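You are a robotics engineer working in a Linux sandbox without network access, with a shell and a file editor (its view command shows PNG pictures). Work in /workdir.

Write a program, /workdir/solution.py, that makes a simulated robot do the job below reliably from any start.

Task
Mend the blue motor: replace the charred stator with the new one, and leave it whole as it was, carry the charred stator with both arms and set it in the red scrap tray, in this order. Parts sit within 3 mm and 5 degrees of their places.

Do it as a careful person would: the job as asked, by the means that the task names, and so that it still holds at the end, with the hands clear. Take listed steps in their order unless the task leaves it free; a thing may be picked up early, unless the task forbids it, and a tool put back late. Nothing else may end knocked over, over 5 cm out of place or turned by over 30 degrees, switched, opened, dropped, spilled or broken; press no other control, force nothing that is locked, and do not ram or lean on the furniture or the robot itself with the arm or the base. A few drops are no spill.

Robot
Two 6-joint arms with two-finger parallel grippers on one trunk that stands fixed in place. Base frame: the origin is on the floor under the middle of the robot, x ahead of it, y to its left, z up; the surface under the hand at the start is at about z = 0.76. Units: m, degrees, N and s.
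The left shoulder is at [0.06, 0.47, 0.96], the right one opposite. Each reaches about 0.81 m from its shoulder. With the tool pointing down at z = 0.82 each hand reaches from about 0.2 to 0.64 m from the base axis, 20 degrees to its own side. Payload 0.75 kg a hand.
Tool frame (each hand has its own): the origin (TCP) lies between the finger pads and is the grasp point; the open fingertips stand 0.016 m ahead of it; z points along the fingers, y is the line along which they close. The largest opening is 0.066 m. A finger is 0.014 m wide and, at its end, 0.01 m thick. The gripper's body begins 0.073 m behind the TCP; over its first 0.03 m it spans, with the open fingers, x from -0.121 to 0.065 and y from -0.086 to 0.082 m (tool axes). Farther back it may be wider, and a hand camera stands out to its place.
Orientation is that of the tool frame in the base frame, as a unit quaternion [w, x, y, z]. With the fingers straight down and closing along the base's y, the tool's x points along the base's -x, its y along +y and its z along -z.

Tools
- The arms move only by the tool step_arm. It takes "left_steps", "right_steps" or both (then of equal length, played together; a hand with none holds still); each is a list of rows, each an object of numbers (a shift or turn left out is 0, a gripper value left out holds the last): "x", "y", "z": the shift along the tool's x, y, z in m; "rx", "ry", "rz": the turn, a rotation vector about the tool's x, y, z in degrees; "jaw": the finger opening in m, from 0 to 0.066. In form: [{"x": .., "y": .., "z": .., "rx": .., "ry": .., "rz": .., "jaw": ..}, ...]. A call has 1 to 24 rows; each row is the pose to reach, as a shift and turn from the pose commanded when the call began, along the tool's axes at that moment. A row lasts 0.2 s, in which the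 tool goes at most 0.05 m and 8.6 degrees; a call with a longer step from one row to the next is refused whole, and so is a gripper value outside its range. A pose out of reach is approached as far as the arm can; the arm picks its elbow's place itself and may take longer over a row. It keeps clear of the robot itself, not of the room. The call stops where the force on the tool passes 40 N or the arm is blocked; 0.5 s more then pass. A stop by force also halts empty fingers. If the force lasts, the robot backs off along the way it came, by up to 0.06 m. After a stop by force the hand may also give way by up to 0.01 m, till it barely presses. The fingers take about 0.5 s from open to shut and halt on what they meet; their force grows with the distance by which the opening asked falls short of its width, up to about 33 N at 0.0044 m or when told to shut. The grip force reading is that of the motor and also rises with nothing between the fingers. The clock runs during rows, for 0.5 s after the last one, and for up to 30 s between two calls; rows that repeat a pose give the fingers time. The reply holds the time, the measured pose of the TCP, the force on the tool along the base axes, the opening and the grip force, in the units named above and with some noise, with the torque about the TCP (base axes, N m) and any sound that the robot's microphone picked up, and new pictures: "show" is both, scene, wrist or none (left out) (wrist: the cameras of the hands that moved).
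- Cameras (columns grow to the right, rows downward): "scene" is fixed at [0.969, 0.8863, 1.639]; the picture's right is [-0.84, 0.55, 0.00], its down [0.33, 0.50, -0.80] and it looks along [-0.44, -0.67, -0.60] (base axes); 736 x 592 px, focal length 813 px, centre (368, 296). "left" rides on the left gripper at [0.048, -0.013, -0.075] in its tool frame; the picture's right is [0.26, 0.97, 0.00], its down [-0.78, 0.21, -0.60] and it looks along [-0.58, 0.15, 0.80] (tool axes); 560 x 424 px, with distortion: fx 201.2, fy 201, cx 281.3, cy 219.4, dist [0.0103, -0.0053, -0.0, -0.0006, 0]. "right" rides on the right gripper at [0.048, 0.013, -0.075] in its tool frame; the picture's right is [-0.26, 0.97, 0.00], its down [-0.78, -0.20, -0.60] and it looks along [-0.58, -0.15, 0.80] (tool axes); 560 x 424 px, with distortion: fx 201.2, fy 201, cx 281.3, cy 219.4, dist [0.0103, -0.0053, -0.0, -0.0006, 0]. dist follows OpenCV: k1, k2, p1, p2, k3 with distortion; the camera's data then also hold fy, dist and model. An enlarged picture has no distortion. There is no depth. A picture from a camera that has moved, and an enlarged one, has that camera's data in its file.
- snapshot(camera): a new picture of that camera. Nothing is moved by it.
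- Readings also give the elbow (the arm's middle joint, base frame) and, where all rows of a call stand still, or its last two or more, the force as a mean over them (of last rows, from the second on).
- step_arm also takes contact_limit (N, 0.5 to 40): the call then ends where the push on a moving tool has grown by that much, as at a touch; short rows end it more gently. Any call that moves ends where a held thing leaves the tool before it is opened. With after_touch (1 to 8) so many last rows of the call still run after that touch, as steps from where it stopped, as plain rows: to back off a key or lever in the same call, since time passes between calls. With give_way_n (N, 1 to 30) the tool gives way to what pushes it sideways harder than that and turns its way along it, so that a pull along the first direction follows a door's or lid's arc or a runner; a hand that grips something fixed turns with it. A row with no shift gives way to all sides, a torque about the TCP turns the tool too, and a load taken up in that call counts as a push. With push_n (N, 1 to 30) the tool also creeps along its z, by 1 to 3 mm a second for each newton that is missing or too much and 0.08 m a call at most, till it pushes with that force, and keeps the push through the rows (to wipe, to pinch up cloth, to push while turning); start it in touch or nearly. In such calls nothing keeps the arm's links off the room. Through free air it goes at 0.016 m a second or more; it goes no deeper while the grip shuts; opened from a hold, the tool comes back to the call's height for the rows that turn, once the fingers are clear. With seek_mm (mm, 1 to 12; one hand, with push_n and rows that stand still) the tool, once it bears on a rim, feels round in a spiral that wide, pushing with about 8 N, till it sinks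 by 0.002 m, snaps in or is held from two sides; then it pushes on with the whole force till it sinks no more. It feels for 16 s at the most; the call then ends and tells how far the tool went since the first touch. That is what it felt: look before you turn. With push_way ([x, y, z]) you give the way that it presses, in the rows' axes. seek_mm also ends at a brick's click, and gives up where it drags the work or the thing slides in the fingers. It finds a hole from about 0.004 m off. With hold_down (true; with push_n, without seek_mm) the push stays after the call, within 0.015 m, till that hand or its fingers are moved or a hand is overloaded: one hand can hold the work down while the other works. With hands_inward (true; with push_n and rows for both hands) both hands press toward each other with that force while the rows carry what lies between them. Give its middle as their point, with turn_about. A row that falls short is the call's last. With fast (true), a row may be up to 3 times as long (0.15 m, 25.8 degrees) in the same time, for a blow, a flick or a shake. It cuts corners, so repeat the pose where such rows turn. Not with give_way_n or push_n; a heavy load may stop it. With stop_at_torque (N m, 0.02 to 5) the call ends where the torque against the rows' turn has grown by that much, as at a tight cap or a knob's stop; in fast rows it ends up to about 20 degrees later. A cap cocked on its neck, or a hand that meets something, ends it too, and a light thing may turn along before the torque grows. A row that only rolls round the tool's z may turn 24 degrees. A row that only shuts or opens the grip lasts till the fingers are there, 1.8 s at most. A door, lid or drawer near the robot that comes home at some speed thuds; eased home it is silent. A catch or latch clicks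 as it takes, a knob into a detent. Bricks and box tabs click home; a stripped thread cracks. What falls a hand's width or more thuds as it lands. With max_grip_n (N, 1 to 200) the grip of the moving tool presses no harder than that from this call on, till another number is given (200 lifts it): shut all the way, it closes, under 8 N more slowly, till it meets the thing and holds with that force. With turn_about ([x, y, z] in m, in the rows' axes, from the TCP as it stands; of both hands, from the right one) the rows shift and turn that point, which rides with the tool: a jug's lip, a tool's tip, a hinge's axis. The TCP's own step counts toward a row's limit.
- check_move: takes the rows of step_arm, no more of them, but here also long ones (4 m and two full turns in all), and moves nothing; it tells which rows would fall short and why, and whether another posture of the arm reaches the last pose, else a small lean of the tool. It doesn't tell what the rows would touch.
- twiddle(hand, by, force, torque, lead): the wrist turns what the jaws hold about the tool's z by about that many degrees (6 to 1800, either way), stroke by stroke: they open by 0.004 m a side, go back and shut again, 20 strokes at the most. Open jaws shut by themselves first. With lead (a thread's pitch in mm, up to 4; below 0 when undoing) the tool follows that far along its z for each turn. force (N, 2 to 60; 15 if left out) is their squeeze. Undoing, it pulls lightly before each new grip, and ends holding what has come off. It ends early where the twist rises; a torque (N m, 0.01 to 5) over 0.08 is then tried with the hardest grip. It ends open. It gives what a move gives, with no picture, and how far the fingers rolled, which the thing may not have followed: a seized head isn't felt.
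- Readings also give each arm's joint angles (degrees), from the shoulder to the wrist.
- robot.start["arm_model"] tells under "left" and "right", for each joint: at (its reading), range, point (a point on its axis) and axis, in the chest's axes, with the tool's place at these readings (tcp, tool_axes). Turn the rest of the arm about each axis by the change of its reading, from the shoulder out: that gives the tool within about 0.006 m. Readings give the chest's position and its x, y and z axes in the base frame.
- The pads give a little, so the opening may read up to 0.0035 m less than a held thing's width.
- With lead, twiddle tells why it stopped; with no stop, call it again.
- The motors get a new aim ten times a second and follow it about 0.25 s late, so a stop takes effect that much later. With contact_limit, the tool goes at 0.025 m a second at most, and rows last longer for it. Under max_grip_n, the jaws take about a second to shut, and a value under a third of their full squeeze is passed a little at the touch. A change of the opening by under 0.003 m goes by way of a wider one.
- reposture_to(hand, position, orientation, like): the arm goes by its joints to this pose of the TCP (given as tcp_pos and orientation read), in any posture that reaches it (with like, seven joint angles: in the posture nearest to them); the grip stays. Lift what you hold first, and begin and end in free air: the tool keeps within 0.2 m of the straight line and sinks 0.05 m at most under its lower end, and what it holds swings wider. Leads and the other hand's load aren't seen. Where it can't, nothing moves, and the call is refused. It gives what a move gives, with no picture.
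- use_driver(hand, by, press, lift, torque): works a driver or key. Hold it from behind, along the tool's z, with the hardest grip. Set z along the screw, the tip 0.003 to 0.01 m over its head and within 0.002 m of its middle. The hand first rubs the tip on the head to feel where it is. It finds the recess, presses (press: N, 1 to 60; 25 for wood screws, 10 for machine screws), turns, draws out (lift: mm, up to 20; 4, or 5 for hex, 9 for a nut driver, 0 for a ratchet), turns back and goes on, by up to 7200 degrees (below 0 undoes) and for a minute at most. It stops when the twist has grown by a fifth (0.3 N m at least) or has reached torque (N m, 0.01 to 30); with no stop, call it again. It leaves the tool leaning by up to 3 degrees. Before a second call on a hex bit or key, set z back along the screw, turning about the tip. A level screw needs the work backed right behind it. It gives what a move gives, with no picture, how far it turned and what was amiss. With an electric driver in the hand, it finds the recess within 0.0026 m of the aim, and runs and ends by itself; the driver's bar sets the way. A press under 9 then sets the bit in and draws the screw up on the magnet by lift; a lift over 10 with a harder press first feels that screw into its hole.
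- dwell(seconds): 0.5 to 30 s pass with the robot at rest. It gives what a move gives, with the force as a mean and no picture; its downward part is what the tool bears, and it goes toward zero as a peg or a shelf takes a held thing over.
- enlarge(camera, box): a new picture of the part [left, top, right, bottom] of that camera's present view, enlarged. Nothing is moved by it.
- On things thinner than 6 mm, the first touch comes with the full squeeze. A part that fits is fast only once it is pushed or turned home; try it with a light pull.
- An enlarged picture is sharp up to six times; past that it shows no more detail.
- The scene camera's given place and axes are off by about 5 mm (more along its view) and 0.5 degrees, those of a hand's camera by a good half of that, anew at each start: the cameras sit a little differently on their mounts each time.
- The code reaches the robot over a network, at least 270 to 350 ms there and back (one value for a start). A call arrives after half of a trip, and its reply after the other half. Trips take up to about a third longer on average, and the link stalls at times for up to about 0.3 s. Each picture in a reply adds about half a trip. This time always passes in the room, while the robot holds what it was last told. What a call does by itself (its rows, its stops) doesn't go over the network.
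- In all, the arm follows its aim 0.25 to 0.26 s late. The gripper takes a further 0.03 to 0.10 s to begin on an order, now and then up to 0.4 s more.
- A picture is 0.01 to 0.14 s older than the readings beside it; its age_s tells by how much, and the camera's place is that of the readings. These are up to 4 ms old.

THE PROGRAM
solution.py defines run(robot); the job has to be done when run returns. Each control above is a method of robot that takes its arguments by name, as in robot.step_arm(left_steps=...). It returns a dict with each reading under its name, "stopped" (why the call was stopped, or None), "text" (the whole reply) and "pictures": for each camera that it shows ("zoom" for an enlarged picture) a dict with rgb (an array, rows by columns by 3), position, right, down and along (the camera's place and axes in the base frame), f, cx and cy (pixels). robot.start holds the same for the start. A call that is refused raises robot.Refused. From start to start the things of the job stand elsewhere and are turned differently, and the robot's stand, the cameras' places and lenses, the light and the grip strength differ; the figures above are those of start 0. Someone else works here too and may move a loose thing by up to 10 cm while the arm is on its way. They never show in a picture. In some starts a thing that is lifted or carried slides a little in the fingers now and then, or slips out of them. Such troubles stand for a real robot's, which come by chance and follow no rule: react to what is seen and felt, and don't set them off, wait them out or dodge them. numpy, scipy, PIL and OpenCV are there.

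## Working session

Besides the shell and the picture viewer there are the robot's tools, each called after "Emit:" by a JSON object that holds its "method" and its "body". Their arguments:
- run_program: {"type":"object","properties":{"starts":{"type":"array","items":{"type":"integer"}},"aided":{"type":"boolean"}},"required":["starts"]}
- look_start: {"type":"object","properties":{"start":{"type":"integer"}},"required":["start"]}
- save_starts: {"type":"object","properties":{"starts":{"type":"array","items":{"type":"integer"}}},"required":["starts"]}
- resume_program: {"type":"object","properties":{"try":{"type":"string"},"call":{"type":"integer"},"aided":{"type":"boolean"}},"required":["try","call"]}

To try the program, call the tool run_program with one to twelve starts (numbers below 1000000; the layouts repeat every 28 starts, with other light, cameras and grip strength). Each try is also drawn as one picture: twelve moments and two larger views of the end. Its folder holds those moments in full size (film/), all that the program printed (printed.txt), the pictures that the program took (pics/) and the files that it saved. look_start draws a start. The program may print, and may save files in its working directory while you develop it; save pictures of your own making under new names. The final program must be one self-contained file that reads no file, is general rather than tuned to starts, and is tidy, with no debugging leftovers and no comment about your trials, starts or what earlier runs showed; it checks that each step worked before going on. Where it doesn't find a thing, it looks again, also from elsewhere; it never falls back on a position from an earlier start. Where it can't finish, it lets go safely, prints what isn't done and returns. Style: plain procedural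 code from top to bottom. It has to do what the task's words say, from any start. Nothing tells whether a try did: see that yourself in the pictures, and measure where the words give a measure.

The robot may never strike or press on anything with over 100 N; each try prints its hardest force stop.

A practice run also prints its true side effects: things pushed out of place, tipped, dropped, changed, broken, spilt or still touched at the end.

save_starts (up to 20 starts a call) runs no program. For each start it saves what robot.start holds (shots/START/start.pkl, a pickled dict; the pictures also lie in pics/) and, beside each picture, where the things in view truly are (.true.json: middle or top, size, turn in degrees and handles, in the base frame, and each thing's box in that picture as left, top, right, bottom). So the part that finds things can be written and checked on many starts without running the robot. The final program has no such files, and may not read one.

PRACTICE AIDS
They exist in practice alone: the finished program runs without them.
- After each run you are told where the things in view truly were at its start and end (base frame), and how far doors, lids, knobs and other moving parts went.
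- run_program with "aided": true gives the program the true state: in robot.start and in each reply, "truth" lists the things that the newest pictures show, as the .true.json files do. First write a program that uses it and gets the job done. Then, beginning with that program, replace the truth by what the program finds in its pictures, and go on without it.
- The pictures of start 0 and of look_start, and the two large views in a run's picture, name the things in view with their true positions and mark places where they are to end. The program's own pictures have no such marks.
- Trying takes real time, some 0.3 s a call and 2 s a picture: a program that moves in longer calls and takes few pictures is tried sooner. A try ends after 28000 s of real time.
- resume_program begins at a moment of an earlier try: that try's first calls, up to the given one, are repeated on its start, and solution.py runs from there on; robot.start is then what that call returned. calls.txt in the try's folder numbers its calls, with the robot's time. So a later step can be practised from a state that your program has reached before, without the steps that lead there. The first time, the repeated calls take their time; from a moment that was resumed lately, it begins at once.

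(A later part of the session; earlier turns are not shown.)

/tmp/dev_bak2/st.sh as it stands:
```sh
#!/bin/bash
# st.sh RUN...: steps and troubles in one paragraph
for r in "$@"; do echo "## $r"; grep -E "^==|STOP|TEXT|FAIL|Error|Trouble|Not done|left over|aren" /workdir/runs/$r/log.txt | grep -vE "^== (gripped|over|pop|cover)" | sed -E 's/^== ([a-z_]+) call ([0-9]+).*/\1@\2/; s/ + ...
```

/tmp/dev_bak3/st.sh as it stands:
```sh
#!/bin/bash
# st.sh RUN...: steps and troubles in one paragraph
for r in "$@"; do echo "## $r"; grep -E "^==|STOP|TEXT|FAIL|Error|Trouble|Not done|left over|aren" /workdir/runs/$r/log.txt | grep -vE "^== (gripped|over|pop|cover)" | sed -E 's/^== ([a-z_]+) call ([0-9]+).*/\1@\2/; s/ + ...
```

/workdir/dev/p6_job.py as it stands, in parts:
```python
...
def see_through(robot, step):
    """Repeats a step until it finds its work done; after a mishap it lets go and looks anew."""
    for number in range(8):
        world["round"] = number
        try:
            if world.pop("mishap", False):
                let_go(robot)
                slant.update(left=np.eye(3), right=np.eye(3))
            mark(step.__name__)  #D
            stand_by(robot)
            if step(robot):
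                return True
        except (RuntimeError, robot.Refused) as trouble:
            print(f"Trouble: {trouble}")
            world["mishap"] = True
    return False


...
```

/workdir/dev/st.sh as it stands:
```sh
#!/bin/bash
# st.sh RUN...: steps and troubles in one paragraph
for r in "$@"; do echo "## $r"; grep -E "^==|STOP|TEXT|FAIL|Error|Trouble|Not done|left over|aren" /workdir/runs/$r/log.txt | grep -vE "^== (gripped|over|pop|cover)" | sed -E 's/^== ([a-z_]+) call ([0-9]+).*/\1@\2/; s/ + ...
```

Emit:
{"method": "run_program", "body": {"starts": [36,37,38,42,71,45,47,76,77,51,72,33], "aided": true}}

```text
start 36: the program ran to its end; ended at 1025 s after 592 calls; force stops 0; side effects: none; picture: runs/042_start36/film.png
truly, at the start (base frame, m): blue fan bottom cover middle [0.558, -0.193, 0.778], turned -92.0 degrees; new stator middle [0.571, -0.003, 0.853], turned -91.0 degrees; blue fan top cover middle [0.558, -0.193, 0.818], turned -92.0 degrees; charred stator middle [0.558, -0.193, 0.837], turned -92.0 degrees; scrap top [0.581, 0.195, 0.764], turned -82.0 degrees; stator rest middle [0.571, -0.003, 0.775], turned -91.0 degrees; red scrap tray middle [0.581, 0.195, 0.777], turned -82.0 degrees; wire brush middle [0.735, 0.12, 0.78], turned 87.0 degrees
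truly, at the end (base frame, m): blue fan bottom cover middle [0.559, -0.19, 0.778], turned -92.0 degrees; new stator middle [0.559, -0.19, 0.837], turned -92.0 degrees; blue fan top cover middle [0.559, -0.19, 0.818], turned -93.0 degrees; charred stator middle [0.577, 0.174, 0.836], turned -81.0 degrees; scrap top [0.587, 0.196, 0.764], turned -80.0 degrees; red scrap tray middle [0.587, 0.196, 0.777], turned -80.0 degrees
truly, parts that move: tare key slides from 0 (shut) to 2 (open) mm: -0 at the start, -0 to -0 on the way, -0 at the end; turn counter turns from 0 (shut) to 360 (open) degrees: 0 at the start, 0 to 0 on the way, 0 at the end

start 37: the program ran to its end; ended at 791 s after 474 calls; force stops 0; side effects: none; picture: runs/042_start37/film.png
truly, at the start (base frame, m): blue fan bottom cover middle [0.534, -0.257, 0.778], turned -98.0 degrees; new stator middle [0.577, -0.058, 0.853], turned -91.0 degrees; blue fan top cover middle [0.534, -0.257, 0.818], turned -98.0 degrees; charred stator middle [0.534, -0.257, 0.837], turned -98.0 degrees; scrap top [0.589, 0.173, 0.764], turned -92.0 degrees; stator rest middle [0.578, -0.058, 0.775], turned -91.0 degrees; red scrap tray middle [0.589, 0.173, 0.777], turned -92.0 degrees; wire brush middle [0.735, 0.07, 0.78], turned 87.0 degrees
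truly, at the end (base frame, m): blue fan bottom cover middle [0.535, -0.255, 0.778], turned -99.0 degrees; new stator middle [0.534, -0.255, 0.837], turned -97.0 degrees; blue fan top cover middle [0.535, -0.255, 0.818], turned -99.0 degrees; charred stator middle [0.575, 0.148, 0.836], turned -71.0 degrees; scrap top [0.587, 0.169, 0.764], turned -92.0 degrees; red scrap tray middle [0.587, 0.169, 0.777], turned -92.0 degrees
truly, parts that move: tare key slides from 0 (shut) to 2 (open) mm: -0 at the start, -0 to -0 on the way, -0 at the end

start 38: the program ran to its end; ended at 803 s after 471 calls; force stops 0; side effects: none; picture: runs/042_start38/film.png
truly, at the start (base frame, m): blue fan bottom cover middle [0.551, -0.234, 0.778], turned -95.0 degrees; new stator middle [0.53, 0.024, 0.853], turned -94.0 degrees; blue fan top cover middle [0.551, -0.234, 0.818], turned -95.0 degrees; charred stator middle [0.551, -0.234, 0.837], turned -95.0 degrees; scrap top [0.592, 0.274, 0.764], turned -88.0 degrees; stator rest middle [0.53, 0.024, 0.775], turned -94.0 degrees; red scrap tray middle [0.592, 0.274, 0.777], turned -88.0 degrees
truly, at the end (base frame, m): blue fan bottom cover middle [0.551, -0.233, 0.778], turned -97.0 degrees; new stator middle [0.551, -0.233, 0.837], turned -96.0 degrees; blue fan top cover middle [0.551, -0.233, 0.818], turned -96.0 degrees; charred stator middle [0.596, 0.269, 0.836], turned -64.0 degrees; scrap top [0.596, 0.285, 0.764], turned -86.0 degrees; red scrap tray middle [0.596, 0.285, 0.777], turned -86.0 degrees
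truly, parts that move: tare key slides from 0 (shut) to 2 (open) mm: -0 at the start, -0 to -0 on the way, -0 at the end; turn counter turns from 0 (shut) to 360 (open) degrees: 0 at the start, 0 to 0 on the way, 0 at the end; combination pliers handle turns from 0 (shut) to 32 (open) degrees: 0 at the start, 0 to 0 on the way, 0 at the end

start 42: the program ran to its end; ended at 964 s after 585 calls; force stops 0; side effects: none; picture: runs/042_start42/film.png
truly, at the start (base frame, m): blue fan bottom cover middle [0.566, -0.216, 0.778], turned -90.0 degrees; new stator middle [0.536, 0.012, 0.853], turned -92.0 degrees; blue fan top cover middle [0.566, -0.216, 0.818], turned -90.0 degrees; charred stator middle [0.566, -0.216, 0.837], turned -90.0 degrees; scrap top [0.564, 0.222, 0.764], turned -90.0 degrees; stator rest middle [0.536, 0.012, 0.775], turned -92.0 degrees; red scrap tray middle [0.564, 0.222, 0.777], turned -90.0 degrees
truly, at the end (base frame, m): blue fan bottom cover middle [0.569, -0.22, 0.778], turned -97.0 degrees; new stator middle [0.568, -0.22, 0.837], turned -96.0 degrees; blue fan top cover middle [0.569, -0.22, 0.818], turned -96.0 degrees; charred stator middle [0.555, 0.202, 0.836], turned -93.0 degrees; red scrap tray middle [0.566, 0.228, 0.777], turned -90.0 degrees
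truly, parts that move: tare key slides from 0 (shut) to 2 (open) mm: -0 at the start, -0 to -0 on the way, -0 at the end; turn counter turns from 0 (shut) to 360 (open) degrees: 0 at the start, 0 to 0 on the way, 0 at the end

start 71: the program ran to its end; ended at 873 s after 513 calls; force stops 0; side effects: none; picture: runs/042_start71/film.png
truly, at the start (base frame, m): blue fan bottom cover middle [0.549, -0.24, 0.778], turned -98.0 degrees; new stator middle [0.568, -0.021, 0.853], turned -106.0 degrees; blue fan top cover middle [0.549, -0.24, 0.818], turned -98.0 degrees; charred stator middle [0.549, -0.24, 0.837], turned -98.0 degrees; scrap top [0.59, 0.228, 0.764], turned -95.0 degrees; stator rest middle [0.568, -0.021, 0.775], turned -106.0 degrees; red scrap tray middle [0.59, 0.228, 0.777], turned -95.0 degrees; tare key middle [0.754, -0.192, 0.781], slid to -0.0 (shut 0.0, open 0.002); grey fan top cover middle [0.808, -0.428, 0.833], turned 130.0 degrees; grey fan stator middle [0.808, -0.428, 0.853], turned 130.0 degrees; wire brush middle [0.735, 0.12, 0.78], turned 87.0 degrees
truly, at the end (base frame, m): blue fan bottom cover middle [0.553, -0.241, 0.778], turned -99.0 degrees; new stator middle [0.553, -0.241, 0.837], turned -100.0 degrees; blue fan top cover middle [0.553, -0.241, 0.818], turned -99.0 degrees; charred stator middle [0.445, -0.033, 0.833], turned -55.0 degrees; scrap top [0.59, 0.299, 0.764], turned -95.0 degrees; red scrap tray middle [0.59, 0.299, 0.777], turned -95.0 degrees
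truly, parts that move: tare key slides from 0 (shut) to 2 (open) mm: -0 at the start, -0 to -0 on the way, -0 at the end

start 45: the program ran to its end; ended at 1050 s after 613 calls; force stops 0; side effects: none; picture: runs/042_start45/film.png
truly, at the start (base frame, m): blue fan bottom cover middle [0.56, -0.219, 0.778], turned -89.0 degrees; new stator middle [0.558, -0.013, 0.853], turned -81.0 degrees; blue fan top cover middle [0.56, -0.219, 0.818], turned -89.0 degrees; charred stator middle [0.559, -0.219, 0.837], turned -89.0 degrees; scrap top [0.572, 0.24, 0.764], turned -86.0 degrees; stator rest middle [0.558, -0.013, 0.775], turned -81.0 degrees; red scrap tray middle [0.572, 0.24, 0.777], turned -86.0 degrees; black cone middle [0.51, -0.88, 0.778], turned -90.0 degrees; cone holder middle [0.54, -0.88, 0.768], turned 0.0 degrees; sample former set middle [0.59, -0.785, 0.823], turned -90.0 degrees; brass thumb nut middle [0.57, -0.88, 0.783], turned -90.0 degrees
truly, at the end (base frame, m): blue fan bottom cover middle [0.566, -0.228, 0.778], turned -94.0 degrees; new stator middle [0.566, -0.228, 0.837], turned -94.0 degrees; blue fan top cover middle [0.566, -0.228, 0.818], turned -94.0 degrees; charred stator middle [0.565, 0.216, 0.836], turned -65.0 degrees; scrap top [0.575, 0.246, 0.764], turned -86.0 degrees; red scrap tray middle [0.575, 0.246, 0.777], turned -86.0 degrees
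truly, parts that move: tare key slides from 0 (shut) to 2 (open) mm: -0 at the start, -0 to -0 on the way, -0 at the end; combination pliers handle turns from 0 (shut) to 32 (open) degrees: 0 at the start, 0 to 0 on the way, 0 at the end

start 47: the program ran to its end; ended at 953 s after 578 calls; force stops 0; side effects: none; picture: runs/042_start47/film.png
truly, at the start (base frame, m): blue fan bottom cover middle [0.56, -0.247, 0.778], turned -93.0 degrees; new stator middle [0.521, -0.017, 0.853], turned -75.0 degrees; blue fan top cover middle [0.56, -0.247, 0.818], turned -93.0 degrees; charred stator middle [0.56, -0.247, 0.837], turned -93.0 degrees; scrap top [0.575, 0.21, 0.764], turned -99.0 degrees; stator rest middle [0.521, -0.017, 0.775], turned -75.0 degrees; red scrap tray middle [0.575, 0.21, 0.777], turned -99.0 degrees; wire brush middle [0.735, 0.12, 0.78], turned 87.0 degrees
truly, at the end (base frame, m): blue fan bottom cover middle [0.558, -0.245, 0.778], turned -91.0 degrees; new stator middle [0.558, -0.245, 0.837], turned -92.0 degrees; blue fan top cover middle [0.558, -0.245, 0.818], turned -92.0 degrees; charred stator middle [0.557, 0.18, 0.836], turned -53.0 degrees; scrap top [0.57, 0.202, 0.764], turned -101.0 degrees; red scrap tray middle [0.57, 0.202, 0.777], turned -101.0 degrees
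truly, parts that move: tare key slides from 0 (shut) to 2 (open) mm: -0 at the start, -0 to -0 on the way, -0 at the end; turn counter turns from 0 (shut) to 360 (open) degrees: 0 at the start, 0 to 0 on the way, 0 at the end

start 76: the program ran to its end; ended at 846 s after 486 calls; force stops 1, the hardest at 40 N; side effects: none; picture: runs/042_start76/film.png
truly, at the start (base frame, m): blue fan bottom cover middle [0.562, -0.219, 0.778], turned -88.0 degrees; new stator middle [0.531, -0.028, 0.853], turned -84.0 degrees; blue fan top cover middle [0.562, -0.219, 0.818], turned -88.0 degrees; charred stator middle [0.562, -0.219, 0.837], turned -88.0 degrees; scrap top [0.57, 0.224, 0.764], turned -91.0 degrees; stator rest middle [0.531, -0.028, 0.775], turned -84.0 degrees; red scrap tray middle [0.57, 0.224, 0.777], turned -91.0 degrees; wire brush middle [0.735, 0.12, 0.78], turned 87.0 degrees
truly, at the end (base frame, m): blue fan bottom cover middle [0.564, -0.224, 0.778], turned -89.0 degrees; new stator middle [0.564, -0.224, 0.837], turned -89.0 degrees; blue fan top cover middle [0.564, -0.224, 0.818], turned -85.0 degrees; charred stator middle [0.559, 0.195, 0.836], turned -70.0 degrees; scrap top [0.567, 0.217, 0.764], turned -92.0 degrees; red scrap tray middle [0.567, 0.217, 0.777], turned -92.0 degrees
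truly, parts that move: tare key slides from 0 (shut) to 2 (open) mm: -0 at the start, -0 to -0 on the way, -0 at the end; turn counter turns from 0 (shut) to 360 (open) degrees: 0 at the start, 0 to 0 on the way, 0 at the end

start 77: the program ran to its end; ended at 1000 s after 590 calls; force stops 0; side effects: none; picture: runs/042_start77/film.png
truly, at the start (base frame, m): blue fan bottom cover middle [0.561, -0.223, 0.778], turned -89.0 degrees; new stator middle [0.557, -0.002, 0.853], turned -98.0 degrees; blue fan top cover middle [0.561, -0.223, 0.818], turned -89.0 degrees; charred stator middle [0.561, -0.223, 0.837], turned -89.0 degrees; scrap top [0.585, 0.238, 0.764], turned -88.0 degrees; stator rest middle [0.557, -0.002, 0.775], turned -98.0 degrees; red scrap tray middle [0.585, 0.238, 0.777], turned -88.0 degrees
truly, at the end (base frame, m): blue fan bottom cover middle [0.563, -0.224, 0.778], turned -89.0 degrees; new stator middle [0.563, -0.224, 0.837], turned -91.0 degrees; blue fan top cover middle [0.563, -0.224, 0.818], turned -89.0 degrees; charred stator middle [0.574, 0.212, 0.836], turned -87.0 degrees; scrap top [0.584, 0.234, 0.764], turned -88.0 degrees; red scrap tray middle [0.584, 0.234, 0.777], turned -88.0 degrees
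truly, parts that move: tare key slides from 0 (shut) to 2 (open) mm: -0 at the start, -0 to -0 on the way, -0 at the end; turn counter turns from 0 (shut) to 360 (open) degrees: 0 at the start, 0 to 0 on the way, 0 at the end

start 51: the program ran to its end; ended at 794 s after 497 calls; force stops 0; side effects: none; picture: runs/042_start51/film.png
truly, at the start (base frame, m): blue fan bottom cover middle [0.537, -0.216, 0.778], turned -91.0 degrees; new stator middle [0.585, 0.0, 0.853], turned -89.0 degrees; blue fan top cover middle [0.537, -0.216, 0.818], turned -91.0 degrees; charred stator middle [0.537, -0.216, 0.837], turned -91.0 degrees; scrap top [0.552, 0.241, 0.764], turned -91.0 degrees; stator rest middle [0.585, 0.0, 0.775], turned -89.0 degrees; red scrap tray middle [0.552, 0.241, 0.777], turned -91.0 degrees; wire brush middle [0.735, 0.12, 0.78], turned 87.0 degrees
truly, at the end (base frame, m): blue fan bottom cover middle [0.542, -0.221, 0.778], turned -96.0 degrees; new stator middle [0.542, -0.221, 0.837], turned -96.0 degrees; blue fan top cover middle [0.542, -0.221, 0.818], turned -96.0 degrees; charred stator middle [0.545, 0.222, 0.836], turned -67.0 degrees; scrap top [0.553, 0.244, 0.764], turned -90.0 degrees; red scrap tray middle [0.553, 0.244, 0.777], turned -90.0 degrees
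truly, parts that move: tare key slides from 0 (shut) to 2 (open) mm: -0 at the start, -0 to -0 on the way, -0 at the end; turn counter turns from 0 (shut) to 360 (open) degrees: 0 at the start, 0 to 0 on the way, 0 at the end

start 72: the program ran to its end; ended at 855 s after 518 calls; force stops 0; side effects: none; picture: runs/042_start72/film.png
truly, at the start (base frame, m): blue fan bottom cover middle [0.585, -0.268, 0.778], turned -109.0 degrees; new stator middle [0.571, -0.017, 0.853], turned -76.0 degrees; blue fan top cover middle [0.585, -0.268, 0.818], turned -109.0 degrees; charred stator middle [0.585, -0.268, 0.837], turned -109.0 degrees; scrap top [0.615, 0.275, 0.764], turned -92.0 degrees; stator rest middle [0.571, -0.017, 0.775], turned -76.0 degrees; red scrap tray middle [0.615, 0.275, 0.777], turned -92.0 degrees
truly, at the end (base frame, m): blue fan bottom cover middle [0.592, -0.276, 0.778], turned -112.0 degrees; new stator middle [0.592, -0.276, 0.837], turned -111.0 degrees; blue fan top cover middle [0.592, -0.276, 0.818], turned -110.0 degrees; charred stator middle [0.518, -0.02, 0.834], turned -99.0 degrees; scrap top [0.618, 0.309, 0.764], turned -91.0 degrees; red scrap tray middle [0.618, 0.309, 0.777], turned -91.0 degrees
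truly, parts that move: tare key slides from 0 (shut) to 2 (open) mm: -0 at the start, -0 to -0 on the way, -0 at the end; turn counter turns from 0 (shut) to 360 (open) degrees: 0 at the start, 0 to 0 on the way, 0 at the end

start 33: the program ran to its end; ended at 960 s after 586 calls; force stops 0; side effects: none; picture: runs/042_start33/film.png
truly, at the start (base frame, m): blue fan bottom cover middle [0.517, -0.2, 0.778], turned -95.0 degrees; new stator middle [0.549, 0.011, 0.853], turned -93.0 degrees; blue fan top cover middle [0.517, -0.2, 0.818], turned -95.0 degrees; charred stator middle [0.517, -0.2, 0.837], turned -95.0 degrees; scrap top [0.58, 0.221, 0.764], turned -95.0 degrees; stator rest middle [0.549, 0.011, 0.775], turned -93.0 degrees; red scrap tray middle [0.58, 0.221, 0.777], turned -95.0 degrees
truly, at the end (base frame, m): blue fan bottom cover middle [0.518, -0.2, 0.778], turned -101.0 degrees; new stator middle [0.518, -0.201, 0.837], turned -102.0 degrees; blue fan top cover middle [0.518, -0.2, 0.818], turned -99.0 degrees; charred stator middle [0.466, -0.024, 0.834], turned -83.0 degrees; scrap top [0.58, 0.303, 0.764], turned -95.0 degrees; red scrap tray middle [0.58, 0.303, 0.777], turned -95.0 degrees
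truly, parts that move: tare key slides from 0 (shut) to 2 (open) mm: -0 at the start, -0 to -0 on the way, -0 at the end; combination pliers handle turns from 0 (shut) to 32 (open) degrees: 0 at the start, 0 to 0 on the way, 0 at the end
```

```bash
cd /workdir; dev/st.sh 042_start{36,37,38,42,71,45,47,76,77,51,72,33} | sed -E 's/get_bearings@0;//; s/Trouble: /!/g; s/heard: //g; s/the //g' | cut -c1-1300
```

```text
## 042_start36
clear_tray@20;clear_tray@36;push_rest_back@39;push_rest_back@56;open_motor@59;!fingers slide up cover's hub;open_motor@99; pop;open_motor@139;take_out_charred@143;take_out_charred@184;put_in_new@189;put_in_new@235;turn_new@241;close_motor@272; snap;left over -0.001;close_motor@327;motor_home@330;motor_home@353;make_way@356;make_way@388;!fingers missed shaft;make_way@414;!fingers missed shaft;make_way@436;fetch_tray@441;fetch_tray@456;scrap_charred@459;!fingers missed shaft;scrap_charred@478;!fingers missed shaft;scrap_charred@502;scrap_charred@549;tray_home@555;tray_home@570;rest_home@573;rest_home@589;end@592;
## 042_start37
clear_tray@20;clear_tray@36;push_rest_back@39;push_rest_back@60;open_motor@63; pop;open_motor@107;take_out_charred@111;take_out_charred@153;put_in_new@158;put_in_new@205;turn_new@211;close_motor@233;left over 0.081; snap;left over -0.005;close_motor@305;motor_home@308;motor_home@328;make_way@331;make_way@363;fetch_tray@368;fetch_tray@383;scrap_charred@386;scrap_charred@431;tray_home@437;tray_home@452;rest_home@455;rest_home@471;end@474;
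## 042_start38
clear_tray@20;clear_tray@35;push_rest_back@38;push_rest_back@58;open_motor@61; pop;open_motor@113;take_out_charred@117;take_out_charred@158;put_in_new@163;put_in_new@204;turn_new@210;close_motor@232;left over 0.076; snap;left over 0.000;close_motor@296;motor_home@299;motor_home@328;make_way@331;make_way@359;fetch_tray@364;fetch_tray@379;scrap_charred@382;scrap_charred@426;tray_home@432;tray_home@450;rest_home@453;rest_home@468;end@471;
## 042_start42
clear_tray@20;clear_tray@35;push_rest_back@38;push_rest_back@55;open_motor@58;!fingers slide up cover's hub;open_motor@105;!fingers slide up cover's hub;open_motor@145; pop;open_motor@188;take_out_charred@192;take_out_charred@235;put_in_new@240;put_in_new@288;turn_new@294;close_motor@327; snap;left over 0.000;close_motor@378;motor_home@381;motor_home@408;make_way@411;make_way@442;make_way@477;fetch_tray@482;fetch_tray@497;scrap_charred@500;scrap_charred@543;tray_home@549;tray_home@564;rest_home@567;rest_home@582;end@585;
## 042_start71
clear_tray@20;clear_tray@35;push_rest_back@38;push_rest_back@55;open_motor@58; pop;open_motor@103;take_out_charred@107; STOP 227.4 stopped in row 8 (right hand): held thing left tool; commanded pose is now measured one; STOP 251.3 stopped in row 9 (right hand): held thing left tool; commanded pose is now measured one;!fingers missed shaft;take_out_charred@157;put_in_new@162;put_in_new@202;turn_new@208;close_motor@227;left over 0.078; snap;left over -0.000;close_motor@290;motor_home@293;motor_home@321;make_way@324;make_way@353;!fingers missed shaft;make_way@375;!fingers missed shaft;make_way@397;!fingers missed shaft;make_way@419;!fingers missed shaft;make_way@441;!fingers missed shaft;make_way@463;!fingers missed shaft;make_way@487;!fingers missed shaft;end@513;Not done: making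 way for tray, fetching tray, setting charred stator in tray, putting tray back, putting stator rest back.;
## 042_start45
clear_tray@20;clear_tray@35;push_rest_back@38;push_rest_back@57;push_rest_back@77;open_motor@80; pop;open_motor@124;take_out_charred@128;take_out_charred@169;put_in_new@174;put_in_new@215;turn_new@221;close_motor@229; snap;left over -0.000;close_motor@281;motor_home@284;motor_home@307;make_way@310;make_way@342;!fingers missed shaft;make_way@364;fetch_tray@369;fetch_tray@384;scrap_charred@387;!fingers missed shaft;scrap_charred@406;!fingers missed shaft;scrap_charred@429;!fingers missed shaft;scrap_charred@452;!fingers missed shaft;scrap_charred@475;!fingers missed shaft;scrap_charred@498;!fingers missed shaft;scrap_charred@521; right hand out of reach, approached as far as arm can: row 4 (row 4: joint 2 at its end (1 is at shoulder); short by 0.003 m and 0.0 degrees);!arms don't reach that far with charred stator;scrap_charred@569;tray_home@575;tray_home@591;rest_home@594;rest_home@610;end@613;
## 042_start47
clear_tray@21;clear_tray@37;push_rest_back@40;push_rest_back@58;open_motor@61;!fingers slide up cover's hub;open_motor@101;!fingers slide up cover's hub;open_motor@138;!fingers slide up cover's hub;open_motor@177; pop;open_motor@220;take_out_charred@224;take_out_charred@268;put_in_new@273;put_in_new@313;turn_new@319;close_motor@351; snap;left over -0.000;close_motor@407;motor_home@410;motor_home@434;make_way@437;make_way@469;fetch_tray@474;fetch_tray@491;scrap_charred@494;scrap_charred@535;tray_home@541;tray_home@556;rest_home@559;rest_home@575;end@578;
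## 042_start76
clear_tray@20;clear_tray@36;push_rest_back@39;push_rest_back@56;open_motor@59; pop;open_motor@106;take_out_charred@110;take_out_charred@153;put_in_new@158;put_in_new@209;turn_new@215;close_motor@234;left over 0.078; snap;left over -0.001;close_motor@300;motor_home@303;motor_home@327;make_way@330;make_way@370;fetch_tray@375;fetch_tray@390;scrap_charred@393; STOP 723.6 stopped in row 11 (right hand): held thing left tool; commanded pose is now measured one; STOP 738.9 stopped in row 3 (left hand): force on tool passed its limit at 40 N (readings are from after stop); commanded pose is;scrap_charred@445;tray_home@451;tray_home@465;rest_home@468;rest_home@483;end@486;
## 042_start77
clear_tray@20;clear_tray@36;push_rest_back@39;push_rest_back@56;open_motor@59; pop;open_motor@110;take_out_charred@114;take_out_charred@156;put_in_new@161;put_in_new@208;turn_new@214;close_motor@235; snap;left over 0.000;close_motor@284;motor_home@287;motor_home@308;make_way@311;make_way@346;!fingers missed shaft; left hand out of reach, approached as far as arm can: row 1 (row 1: arm can't take that pose from this posture; short by 0.0 m and 4.0 degree;make_way@368;!fingers missed shaft;make_way@390;fetch_tray@395;fetch_tray@410;scrap_charred@413;!fingers missed shaft;scrap_charred@432;!fingers missed shaft;scrap_charred@455;!fingers missed shaft;scrap_charred@478;!fingers missed shaft;scrap_charred@501;scrap_charred@547;tray_home@553;tray_home@568;rest_home@571;rest_home@587;end@590;
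## 042_start51
clear_tray@20;clear_tray@36;push_rest_back@39;push_rest_back@59;push_rest_back@80;push_rest_back@103;open_motor@106; pop;open_motor@152;take_out_charred@156;take_out_charred@203;put_in_new@208;put_in_new@259;turn_new@265;close_motor@286;left over 0.082; snap;left over 9.999;close_motor@349;motor_home@352;motor_home@374;make_way@377;make_way@408;fetch_tray@413;fetch_tray@428;scrap_charred@431;scrap_charred@471;tray_home@477;tray_home@493;rest_home@496;end@497;
## 042_start72
clear_tray@20;clear_tray@35;push_rest_back@38;push_rest_back@59;open_motor@62; pop;open_motor@110;take_out_charred@114;take_out_charred@155;put_in_new@160;put_in_new@205;turn_new@211;close_motor@245; snap;left over -0.001;close_motor@297;motor_home@300;motor_home@325;make_way@328; left hand out of reach, approached as far as arm can: row 1 (row 1: arm can't take that pose from this posture; short by 0.0 m and 3.0 degree;make_way@360;!fingers missed shaft;make_way@382;!fingers missed shaft;make_way@404;!fingers missed shaft;make_way@426;!fingers missed shaft;make_way@448;!fingers missed shaft;make_way@470;!fingers missed shaft;make_way@492;!fingers missed shaft; left hand out of reach, approached as far as arm can: row 1 (row 1: arm can't take that pose from this posture; short by 0.0 m and 3.0 degree;end@518;Not done: making way for tray, fetching tray, setting charred stator in tray, putting tray back, putting stator rest back.;
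## 042_start33
clear_tray@20;clear_tray@35;push_rest_back@38;push_rest_back@55;open_motor@58;!fingers slide up cover's hub;open_motor@100;!fingers slide up cover's hub;open_motor@136; snap; pop;open_motor@179;take_out_charred@183;take_out_charred@225;put_in_new@230;put_in_new@271;turn_new@277;close_motor@309; snap;left over 0.000;close_motor@359;motor_home@362;motor_home@386;make_way@389;make_way@426;!fingers missed shaft;make_way@448;!fingers missed shaft;make_way@471;!fingers missed shaft;make_way@493;!fingers missed shaft;make_way@515;!fingers missed shaft;make_way@538;!fingers missed shaft; left hand out of reach, approached as far as arm can: row 1 (row 1: arm can't take that pose from this posture; short by 0.0 m and 3.0 degree;make_way@560;!fingers missed shaft;end@586;Not done: making way for tray, fetching tray, setting charred stator in tray, putting tray back, putting stator rest back.;
```

```bash
cd /workdir && ls runs | tail -15 && wc -l dev/p*.py && cat dev/p5_hands.py
```

```text
039_start53
040_start44
041_start44
042_start33
042_start36
042_start37
042_start38
042_start42
042_start45
042_start47
042_start51
042_start71
042_start72
042_start76
042_start77
   10 dev/p0_head.py
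  410 dev/p1_vision.py
   24 dev/p2_camera.py
  185 dev/p3_motion.py
  138 dev/p4_look.py
  258 dev/p5_hands.py
  402 dev/p6_job.py
 1427 total
# ---------------------------------------------------------------- gripping and dragging

HIGH_GRIP, LOW_GRIP = 0.134, 0.087      # where the hands hold a stator's shaft, over its foot


def on_axis(pose, height):
    return pose[0] + height * pose[1][:, 2]


def shaft_pose(hand, stator, height, level, back=0.0):
    """A hand's pose for gripping a shaft from the side, or that far back from it."""
    point = on_axis(stator, height) + back * (0.4 * UP - outward(hand, stator[0]))
    turn = facing(hand, point, grip_pitch(hand, point, level))[1]
    return point - 0.002 * turn[:, 0], turn


def wider():
    """How much farther off a step's first look is taken in this round, so that a new try has a new view."""
    return 0.02 * (world["round"] % 3)


def near_shaft(robot, name, grips, backs):
    """Brings the hands close to a stator; tells where each sees it. grips: by hand, (height, level)."""
    seen = {hand: places[name] for hand in grips}
    for hand in grips:
        travel(robot, hand, shaft_pose(hand, seen[hand], *grips[hand], 0.13 + wider()))
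    for back in [0.12 + wider()] + backs:
        settle(robot, {hand: shaft_pose(hand, seen[hand], *grips[hand], back) for hand in grips}, 0.02, 0.02, 0.04)
        seen = {hand: sight(robot, hand, name, seen[hand], back > 0.1) for hand in grips}
    return seen


def grip_shaft(robot, name, grips):
    seen = near_shaft(robot, name, grips, [0.05, 0.02])
    settle(robot, {hand: shaft_pose(hand, seen[hand], *grips[hand]) for hand in grips}, 0.0025)
    for hand in grips: rep(hand, "at shaft", shaft_pose(hand, seen[hand], *grips[hand])[0])  #D
    jaws(robot, grips, 0)
    require(all(0.012 < opening(hand) < 0.017 for hand in grips), "the fingers missed the shaft")


def leave_shaft(robot, hands):
    relax(robot, hands)
    jaws(robot, hands, 0.04)
    world["load"] = None
    move(robot, {hand: (tool(hand)[0] + UP * 0.035 - 0.07 * outward(hand, tool(hand)[0]), true_tool(hand)[1])
                 for hand in hands}, 0.012)


def touch_down(robot, hand, point, press=0.008):
    """Lowers a hand over a point until it bears on what is under it."""
    for _ in range(10):
        before = tool(hand)[0]
        shift(robot, [hand], 0.8 * flat(point - before) - UP * 0.006)
        rep(hand, "down")  #D
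        if tool(hand)[0][2] > before[2] - 0.002 and sag([hand]) < -press:
            return
    require(False, "the fingers find nothing to bear on")


def hover_over(robot, name, heights, pitch, yaw=None):
    """Brings the right hand down over a round part, by these heights over its foot; tells where it sees the part."""
    hand, seen = "right", places[name]
    for height in heights:
        point = seen[0] + UP * (height + wider() * (height == heights[0]))
        pose = facing(hand, point, max(pitch, easy_pitch(hand, point, 0)))
        if height == heights[0]:
            travel(robot, hand, pose)
        elif yaw is not None:
            pose = point, pointing(yaw, pitch)
        settle(robot, {hand: pose}, 0.02, 0.02, OPEN)
        seen = sight(robot, hand, name, seen, height == heights[0])
    return seen


def grip_hub(robot, name, pitch, yaw=None):
    """Grips the cover's hub from above with the right hand."""
    hand, foot = "right", hover_over(robot, name, (0.2, 0.14, 0.075), pitch, yaw)[0]
    turn = facing(hand, foot, pitch)[1] if yaw is None else pointing(yaw, pitch)
    point = foot + UP * 0.036 - 0.011 * turn[:, 2] - 0.0034 * turn[:, 0]
    settle(robot, {hand: (point + UP * 0.006, turn)}, jaw=0.056)
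    touch_down(robot, hand, point, 0.005)
    jaws(robot, [hand], 0)
    rep(hand, "hub", now["right_gripper_force"])  #D
    require(0.04 < opening(hand) < 0.047, "the fingers missed the cover's hub")


def slide(robot, hand, by, twist=0.0, tolerance=0.0035):
    """Drags what a hand holds over the bench, and then takes the sideways strain out of the arm."""
    goal, turn = tool(hand)[0] + by, about_z(twist) @ true_tool(hand)[1]
    for gain in (1.0, 0.7, 0.7, 0.8, 1.0, 1.0, 1.0):
        miss = flat(goal - tool(hand)[0])
        if np.linalg.norm(miss) < tolerance or miss @ by < 0:
            break
        stopped = move(robot, {hand: (tool(hand)[0] + gain * miss, turn)}, 0.004)
        rep(hand, "slide", goal)  #D
        if stopped:
            break
    shift(robot, [hand], flat(tool(hand)[0] - aim[hand][0]), 0.01)


def drag_tray(robot, by, twist=0.0):
    """Pinches the tray's left wall, where the pull passes through its middle, and drags it."""
    hand, tray, ahead = "left", places["tray"], np.clip(0.1 * by[0] / (by[1] + 1e-9), -0.03, 0.06)

    def pinch_pose(height, back=0.0):
        turn = about_z(wrap(yaw_of(tray), 90))
        return tray[0] + turn @ [ahead - back, 0.0985 - back / 4, height], turn @ pointing(0, 24)

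    travel(robot, hand, pinch_pose(0.2, 0.13))
    for height, back in ((0.2, 0.13), (0.11, 0.05)):
        settle(robot, {hand: pinch_pose(height, back)}, 0.02, 0.02, 0.034)
        tray = sight(robot, hand, "tray", tray, height == 0.2)
    settle(robot, {hand: pinch_pose(0.065)}, 0.003, 0.02)
    settle(robot, {hand: pinch_pose(0.031)}, 0.003, 0.008)
    jaws(robot, [hand], 0)
    rep(hand, "tray")  #D
    require(0.0012 < opening(hand) < 0.007, "the fingers missed the tray's wall")
    lever = flat(tool(hand)[0] - tray[0])
    slide(robot, hand, by + about_z(twist) @ lever - lever, twist, 0.006)
    jaws(robot, [hand], 0.02)
    places["tray"] = upright(places["tray"][0] + by, yaw_of(places["tray"]) + twist)


def drag_empty_rest(robot, by):
    """Sets the shut fingertips in the rest's hole and drags it."""
    rest = places["rest"]
    hand = "left" if rest[0][1] + by[1] / 2 > 0 else "right"
    pitch = max(easy_pitch(hand, point + UP * 0.04) for point in (rest[0], rest[0] + by))
    for height, back in ((0.16, 0.09), (0.09, 0.03)):
        pose = facing(hand, rest[0] + UP * height - back * outward(hand, rest[0]), pitch)
        if height == 0.16:
            travel(robot, hand, pose)
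        settle(robot, {hand: pose}, 0.02, 0.02, OPEN)
        rest = sight(robot, hand, "rest", rest, height == 0.16)
    turn = facing(hand, rest[0], pitch)[1]
    point = rest[0] + UP * 0.03 - 0.012 * turn[:, 2] - 0.0034 * turn[:, 0]
    settle(robot, {hand: (point + UP * 0.012, turn)}, 0.003, jaw=0.0)
    touch_down(robot, hand, point, 0.002)
    shift(robot, [hand], UP * (0.006 - sag([hand])))
    slide(robot, hand, by, 0, 0.008)
    places["rest"] = upright(places["rest"][0] + by, yaw_of(places["rest"]))


# ---------------------------------------------------------------- carrying
# A load is a dict: its name, its hands, the upper one of them, their offset from its foot and their wrist angles.

def carried(load):
    """Where the foot of a load is."""
    return middle(load["hands"]) - load["offset"]


def stretch(load):
    """How far out the arms that hold a load are, taken together."""
    return sum(gap(carried(load), SHOULDER[hand]) for hand in load["hands"])


def regrip(robot, load, hand, holder, before):
    """A hand that has lost the shaft takes it again, beside the one that still holds it."""
    jaws(robot, [hand], 0.04)
    shift(robot, [holder], UP * (0.03 - sag([holder])), 0.006)
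    point = tool(holder)[0] + before[hand] - before[holder]
    settle(robot, {hand: wrist_pose(hand, point, load[hand])}, 0.003, 0.008, 0.04)
    jaws(robot, [hand], 0)
    rep(hand, "regrip")  #D
    require(0.012 < opening(hand) < 0.017, "the fingers missed the shaft")
    load["offset"] += (tool(hand)[0] - point) / 2
    shift(robot, [hand], UP * (0.03 - sag([hand])), 0.006)


def glide(robot, load, by, speed=0.003):
    """Shifts a load. A cover keeps its turn; round a shaft the hands follow their arms."""
    goals, before = {}, {hand: tool(hand)[0] for hand in load["hands"]}
    for hand, point in before.items():
        if "turn" not in load and np.linalg.norm(by[:2]) > 0.015:
            level = hand != load["upper"]
            load[hand][0] += grip_pitch(hand, point, level) - grip_pitch(hand, point + by, level)
        goals[hand] = (point + by, load["turn"]) if "turn" in load else wrist_pose(hand, point + by, load[hand])
    stopped = move(robot, goals, speed)
    log_glide(load)  #D
    holders = [hand for hand in goals if opening(hand) > load["width"]]
    places[load["name"]] = upright(carried(load), yaw_of(places[load["name"]]))
    require(holders, f"the {load['name']} slipped out of the fingers")
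    require("out of reach" not in str(stopped), f"the arms don't reach that far with the {load['name']}")
    for hand in set(goals) - set(holders):
        regrip(robot, load, hand, holders[0], before)
        stopped = None
    return stopped


def take_stator(robot, name, upper):
    """Grips a stator's shaft with both hands, one over the other, and stands it upright if it leans."""
    stator = places[name]
    if gap(stator[0], SHOULDER[upper]) > 0.765:
        upper = min(BOTH, key=lambda hand: gap(stator[0], SHOULDER[hand]))
    grips = {upper: (HIGH_GRIP, False), "left" if upper == "right" else "right": (LOW_GRIP, True)}
    grip_shaft(robot, name, grips)
    if lean_of(stator) > 2:
        move(robot, {hand: (tool(hand)[0] - flat(stator[1][:, 2]) * (grips[hand][0] - 0.028), true_tool(hand)[1])
                     for hand in BOTH}, 0.003)
    foot = at_height(on_axis(stator, 0.028), stator[0][2])
    world["load"] = dict({hand: wrist_angles(hand, true_tool(hand)) for hand in BOTH},
                         name=name, hands=BOTH, upper=upper, offset=middle(BOTH) - foot, width=0.011)
    return world["load"]


def take_cover(robot, name, pitch, yaw=None):
    grip_hub(robot, name, pitch, yaw)
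    world["load"] = dict(name=name, hands=["right"], upper="right", offset=tool("right")[0] - places[name][0],
                         turn=true_tool("right")[1], width=0.038)
    return world["load"]


def leave_cover(robot):
    relax(robot, ["right"])
    jaws(robot, ["right"], 0.06)
    world["load"] = None


def hoist(robot, load, height):
    """Lifts by short steps. Far out the shoulders can't lift a stator, so the elbows do, on a slant away from them."""
    start, far = carried(load), stretch(load) > 1.29
    for _ in range(16):
        foot = carried(load)
        if foot[2] > height - 0.003:
            return
        rise = min(height - foot[2] + 0.002, 0.048 - sag(load["hands"]), 0.022 if "turn" not in load else 0.05)
        drift = flat(start - foot) + outward(load["upper"], start) * 0.5 * far * (foot[2] + 0.012 - start[2])
        glide(robot, load, UP * rise + 0.7 * drift, 0.004)
    require(False, f"the {load['name']} doesn't come up")


def carry(robot, load, target, tolerance=0.003, stride=0.035, speed=0.003):
    """Takes a load level to a place. Far out it sinks if both arms fold, so the upper hand's arm keeps opening."""
    for _ in range(16):
        hoist(robot, load, target[2] - 0.004)
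        miss, away = target - carried(load), outward(load["upper"], carried(load))
        distance = np.linalg.norm(miss[:2])
        if distance < tolerance:
            return
        by = flat(miss) * min(1, stride / distance)
        if stretch(load) > 1.36 and distance > 0.05:
            by += away * max(0, 0.003 - by @ away)
        glide(robot, load, by + UP * np.clip(miss[2], -0.004, 0.003), speed)
    require(distance < 0.01, f"the {load['name']} doesn't get to its place")


def lower(robot, load, target, stride=0.025, press=0.006, stop=False):
    """Lowers a load over a place until it stands on something, or stops there; tells how far over it the foot is."""
    for _ in range(30):
        before = carried(load)
        if stop and before[2] < target[2] + 0.002:
            break
        step = np.clip(before[2] - target[2] - 0.003, 0.006, stride)
        if glide(robot, load, 0.7 * flat(target - before) - UP * step):
            break
        if carried(load)[2] > before[2] - 0.002 and sag(load["hands"]) < -press:
            break
    return carried(load)[2] - target[2]
```

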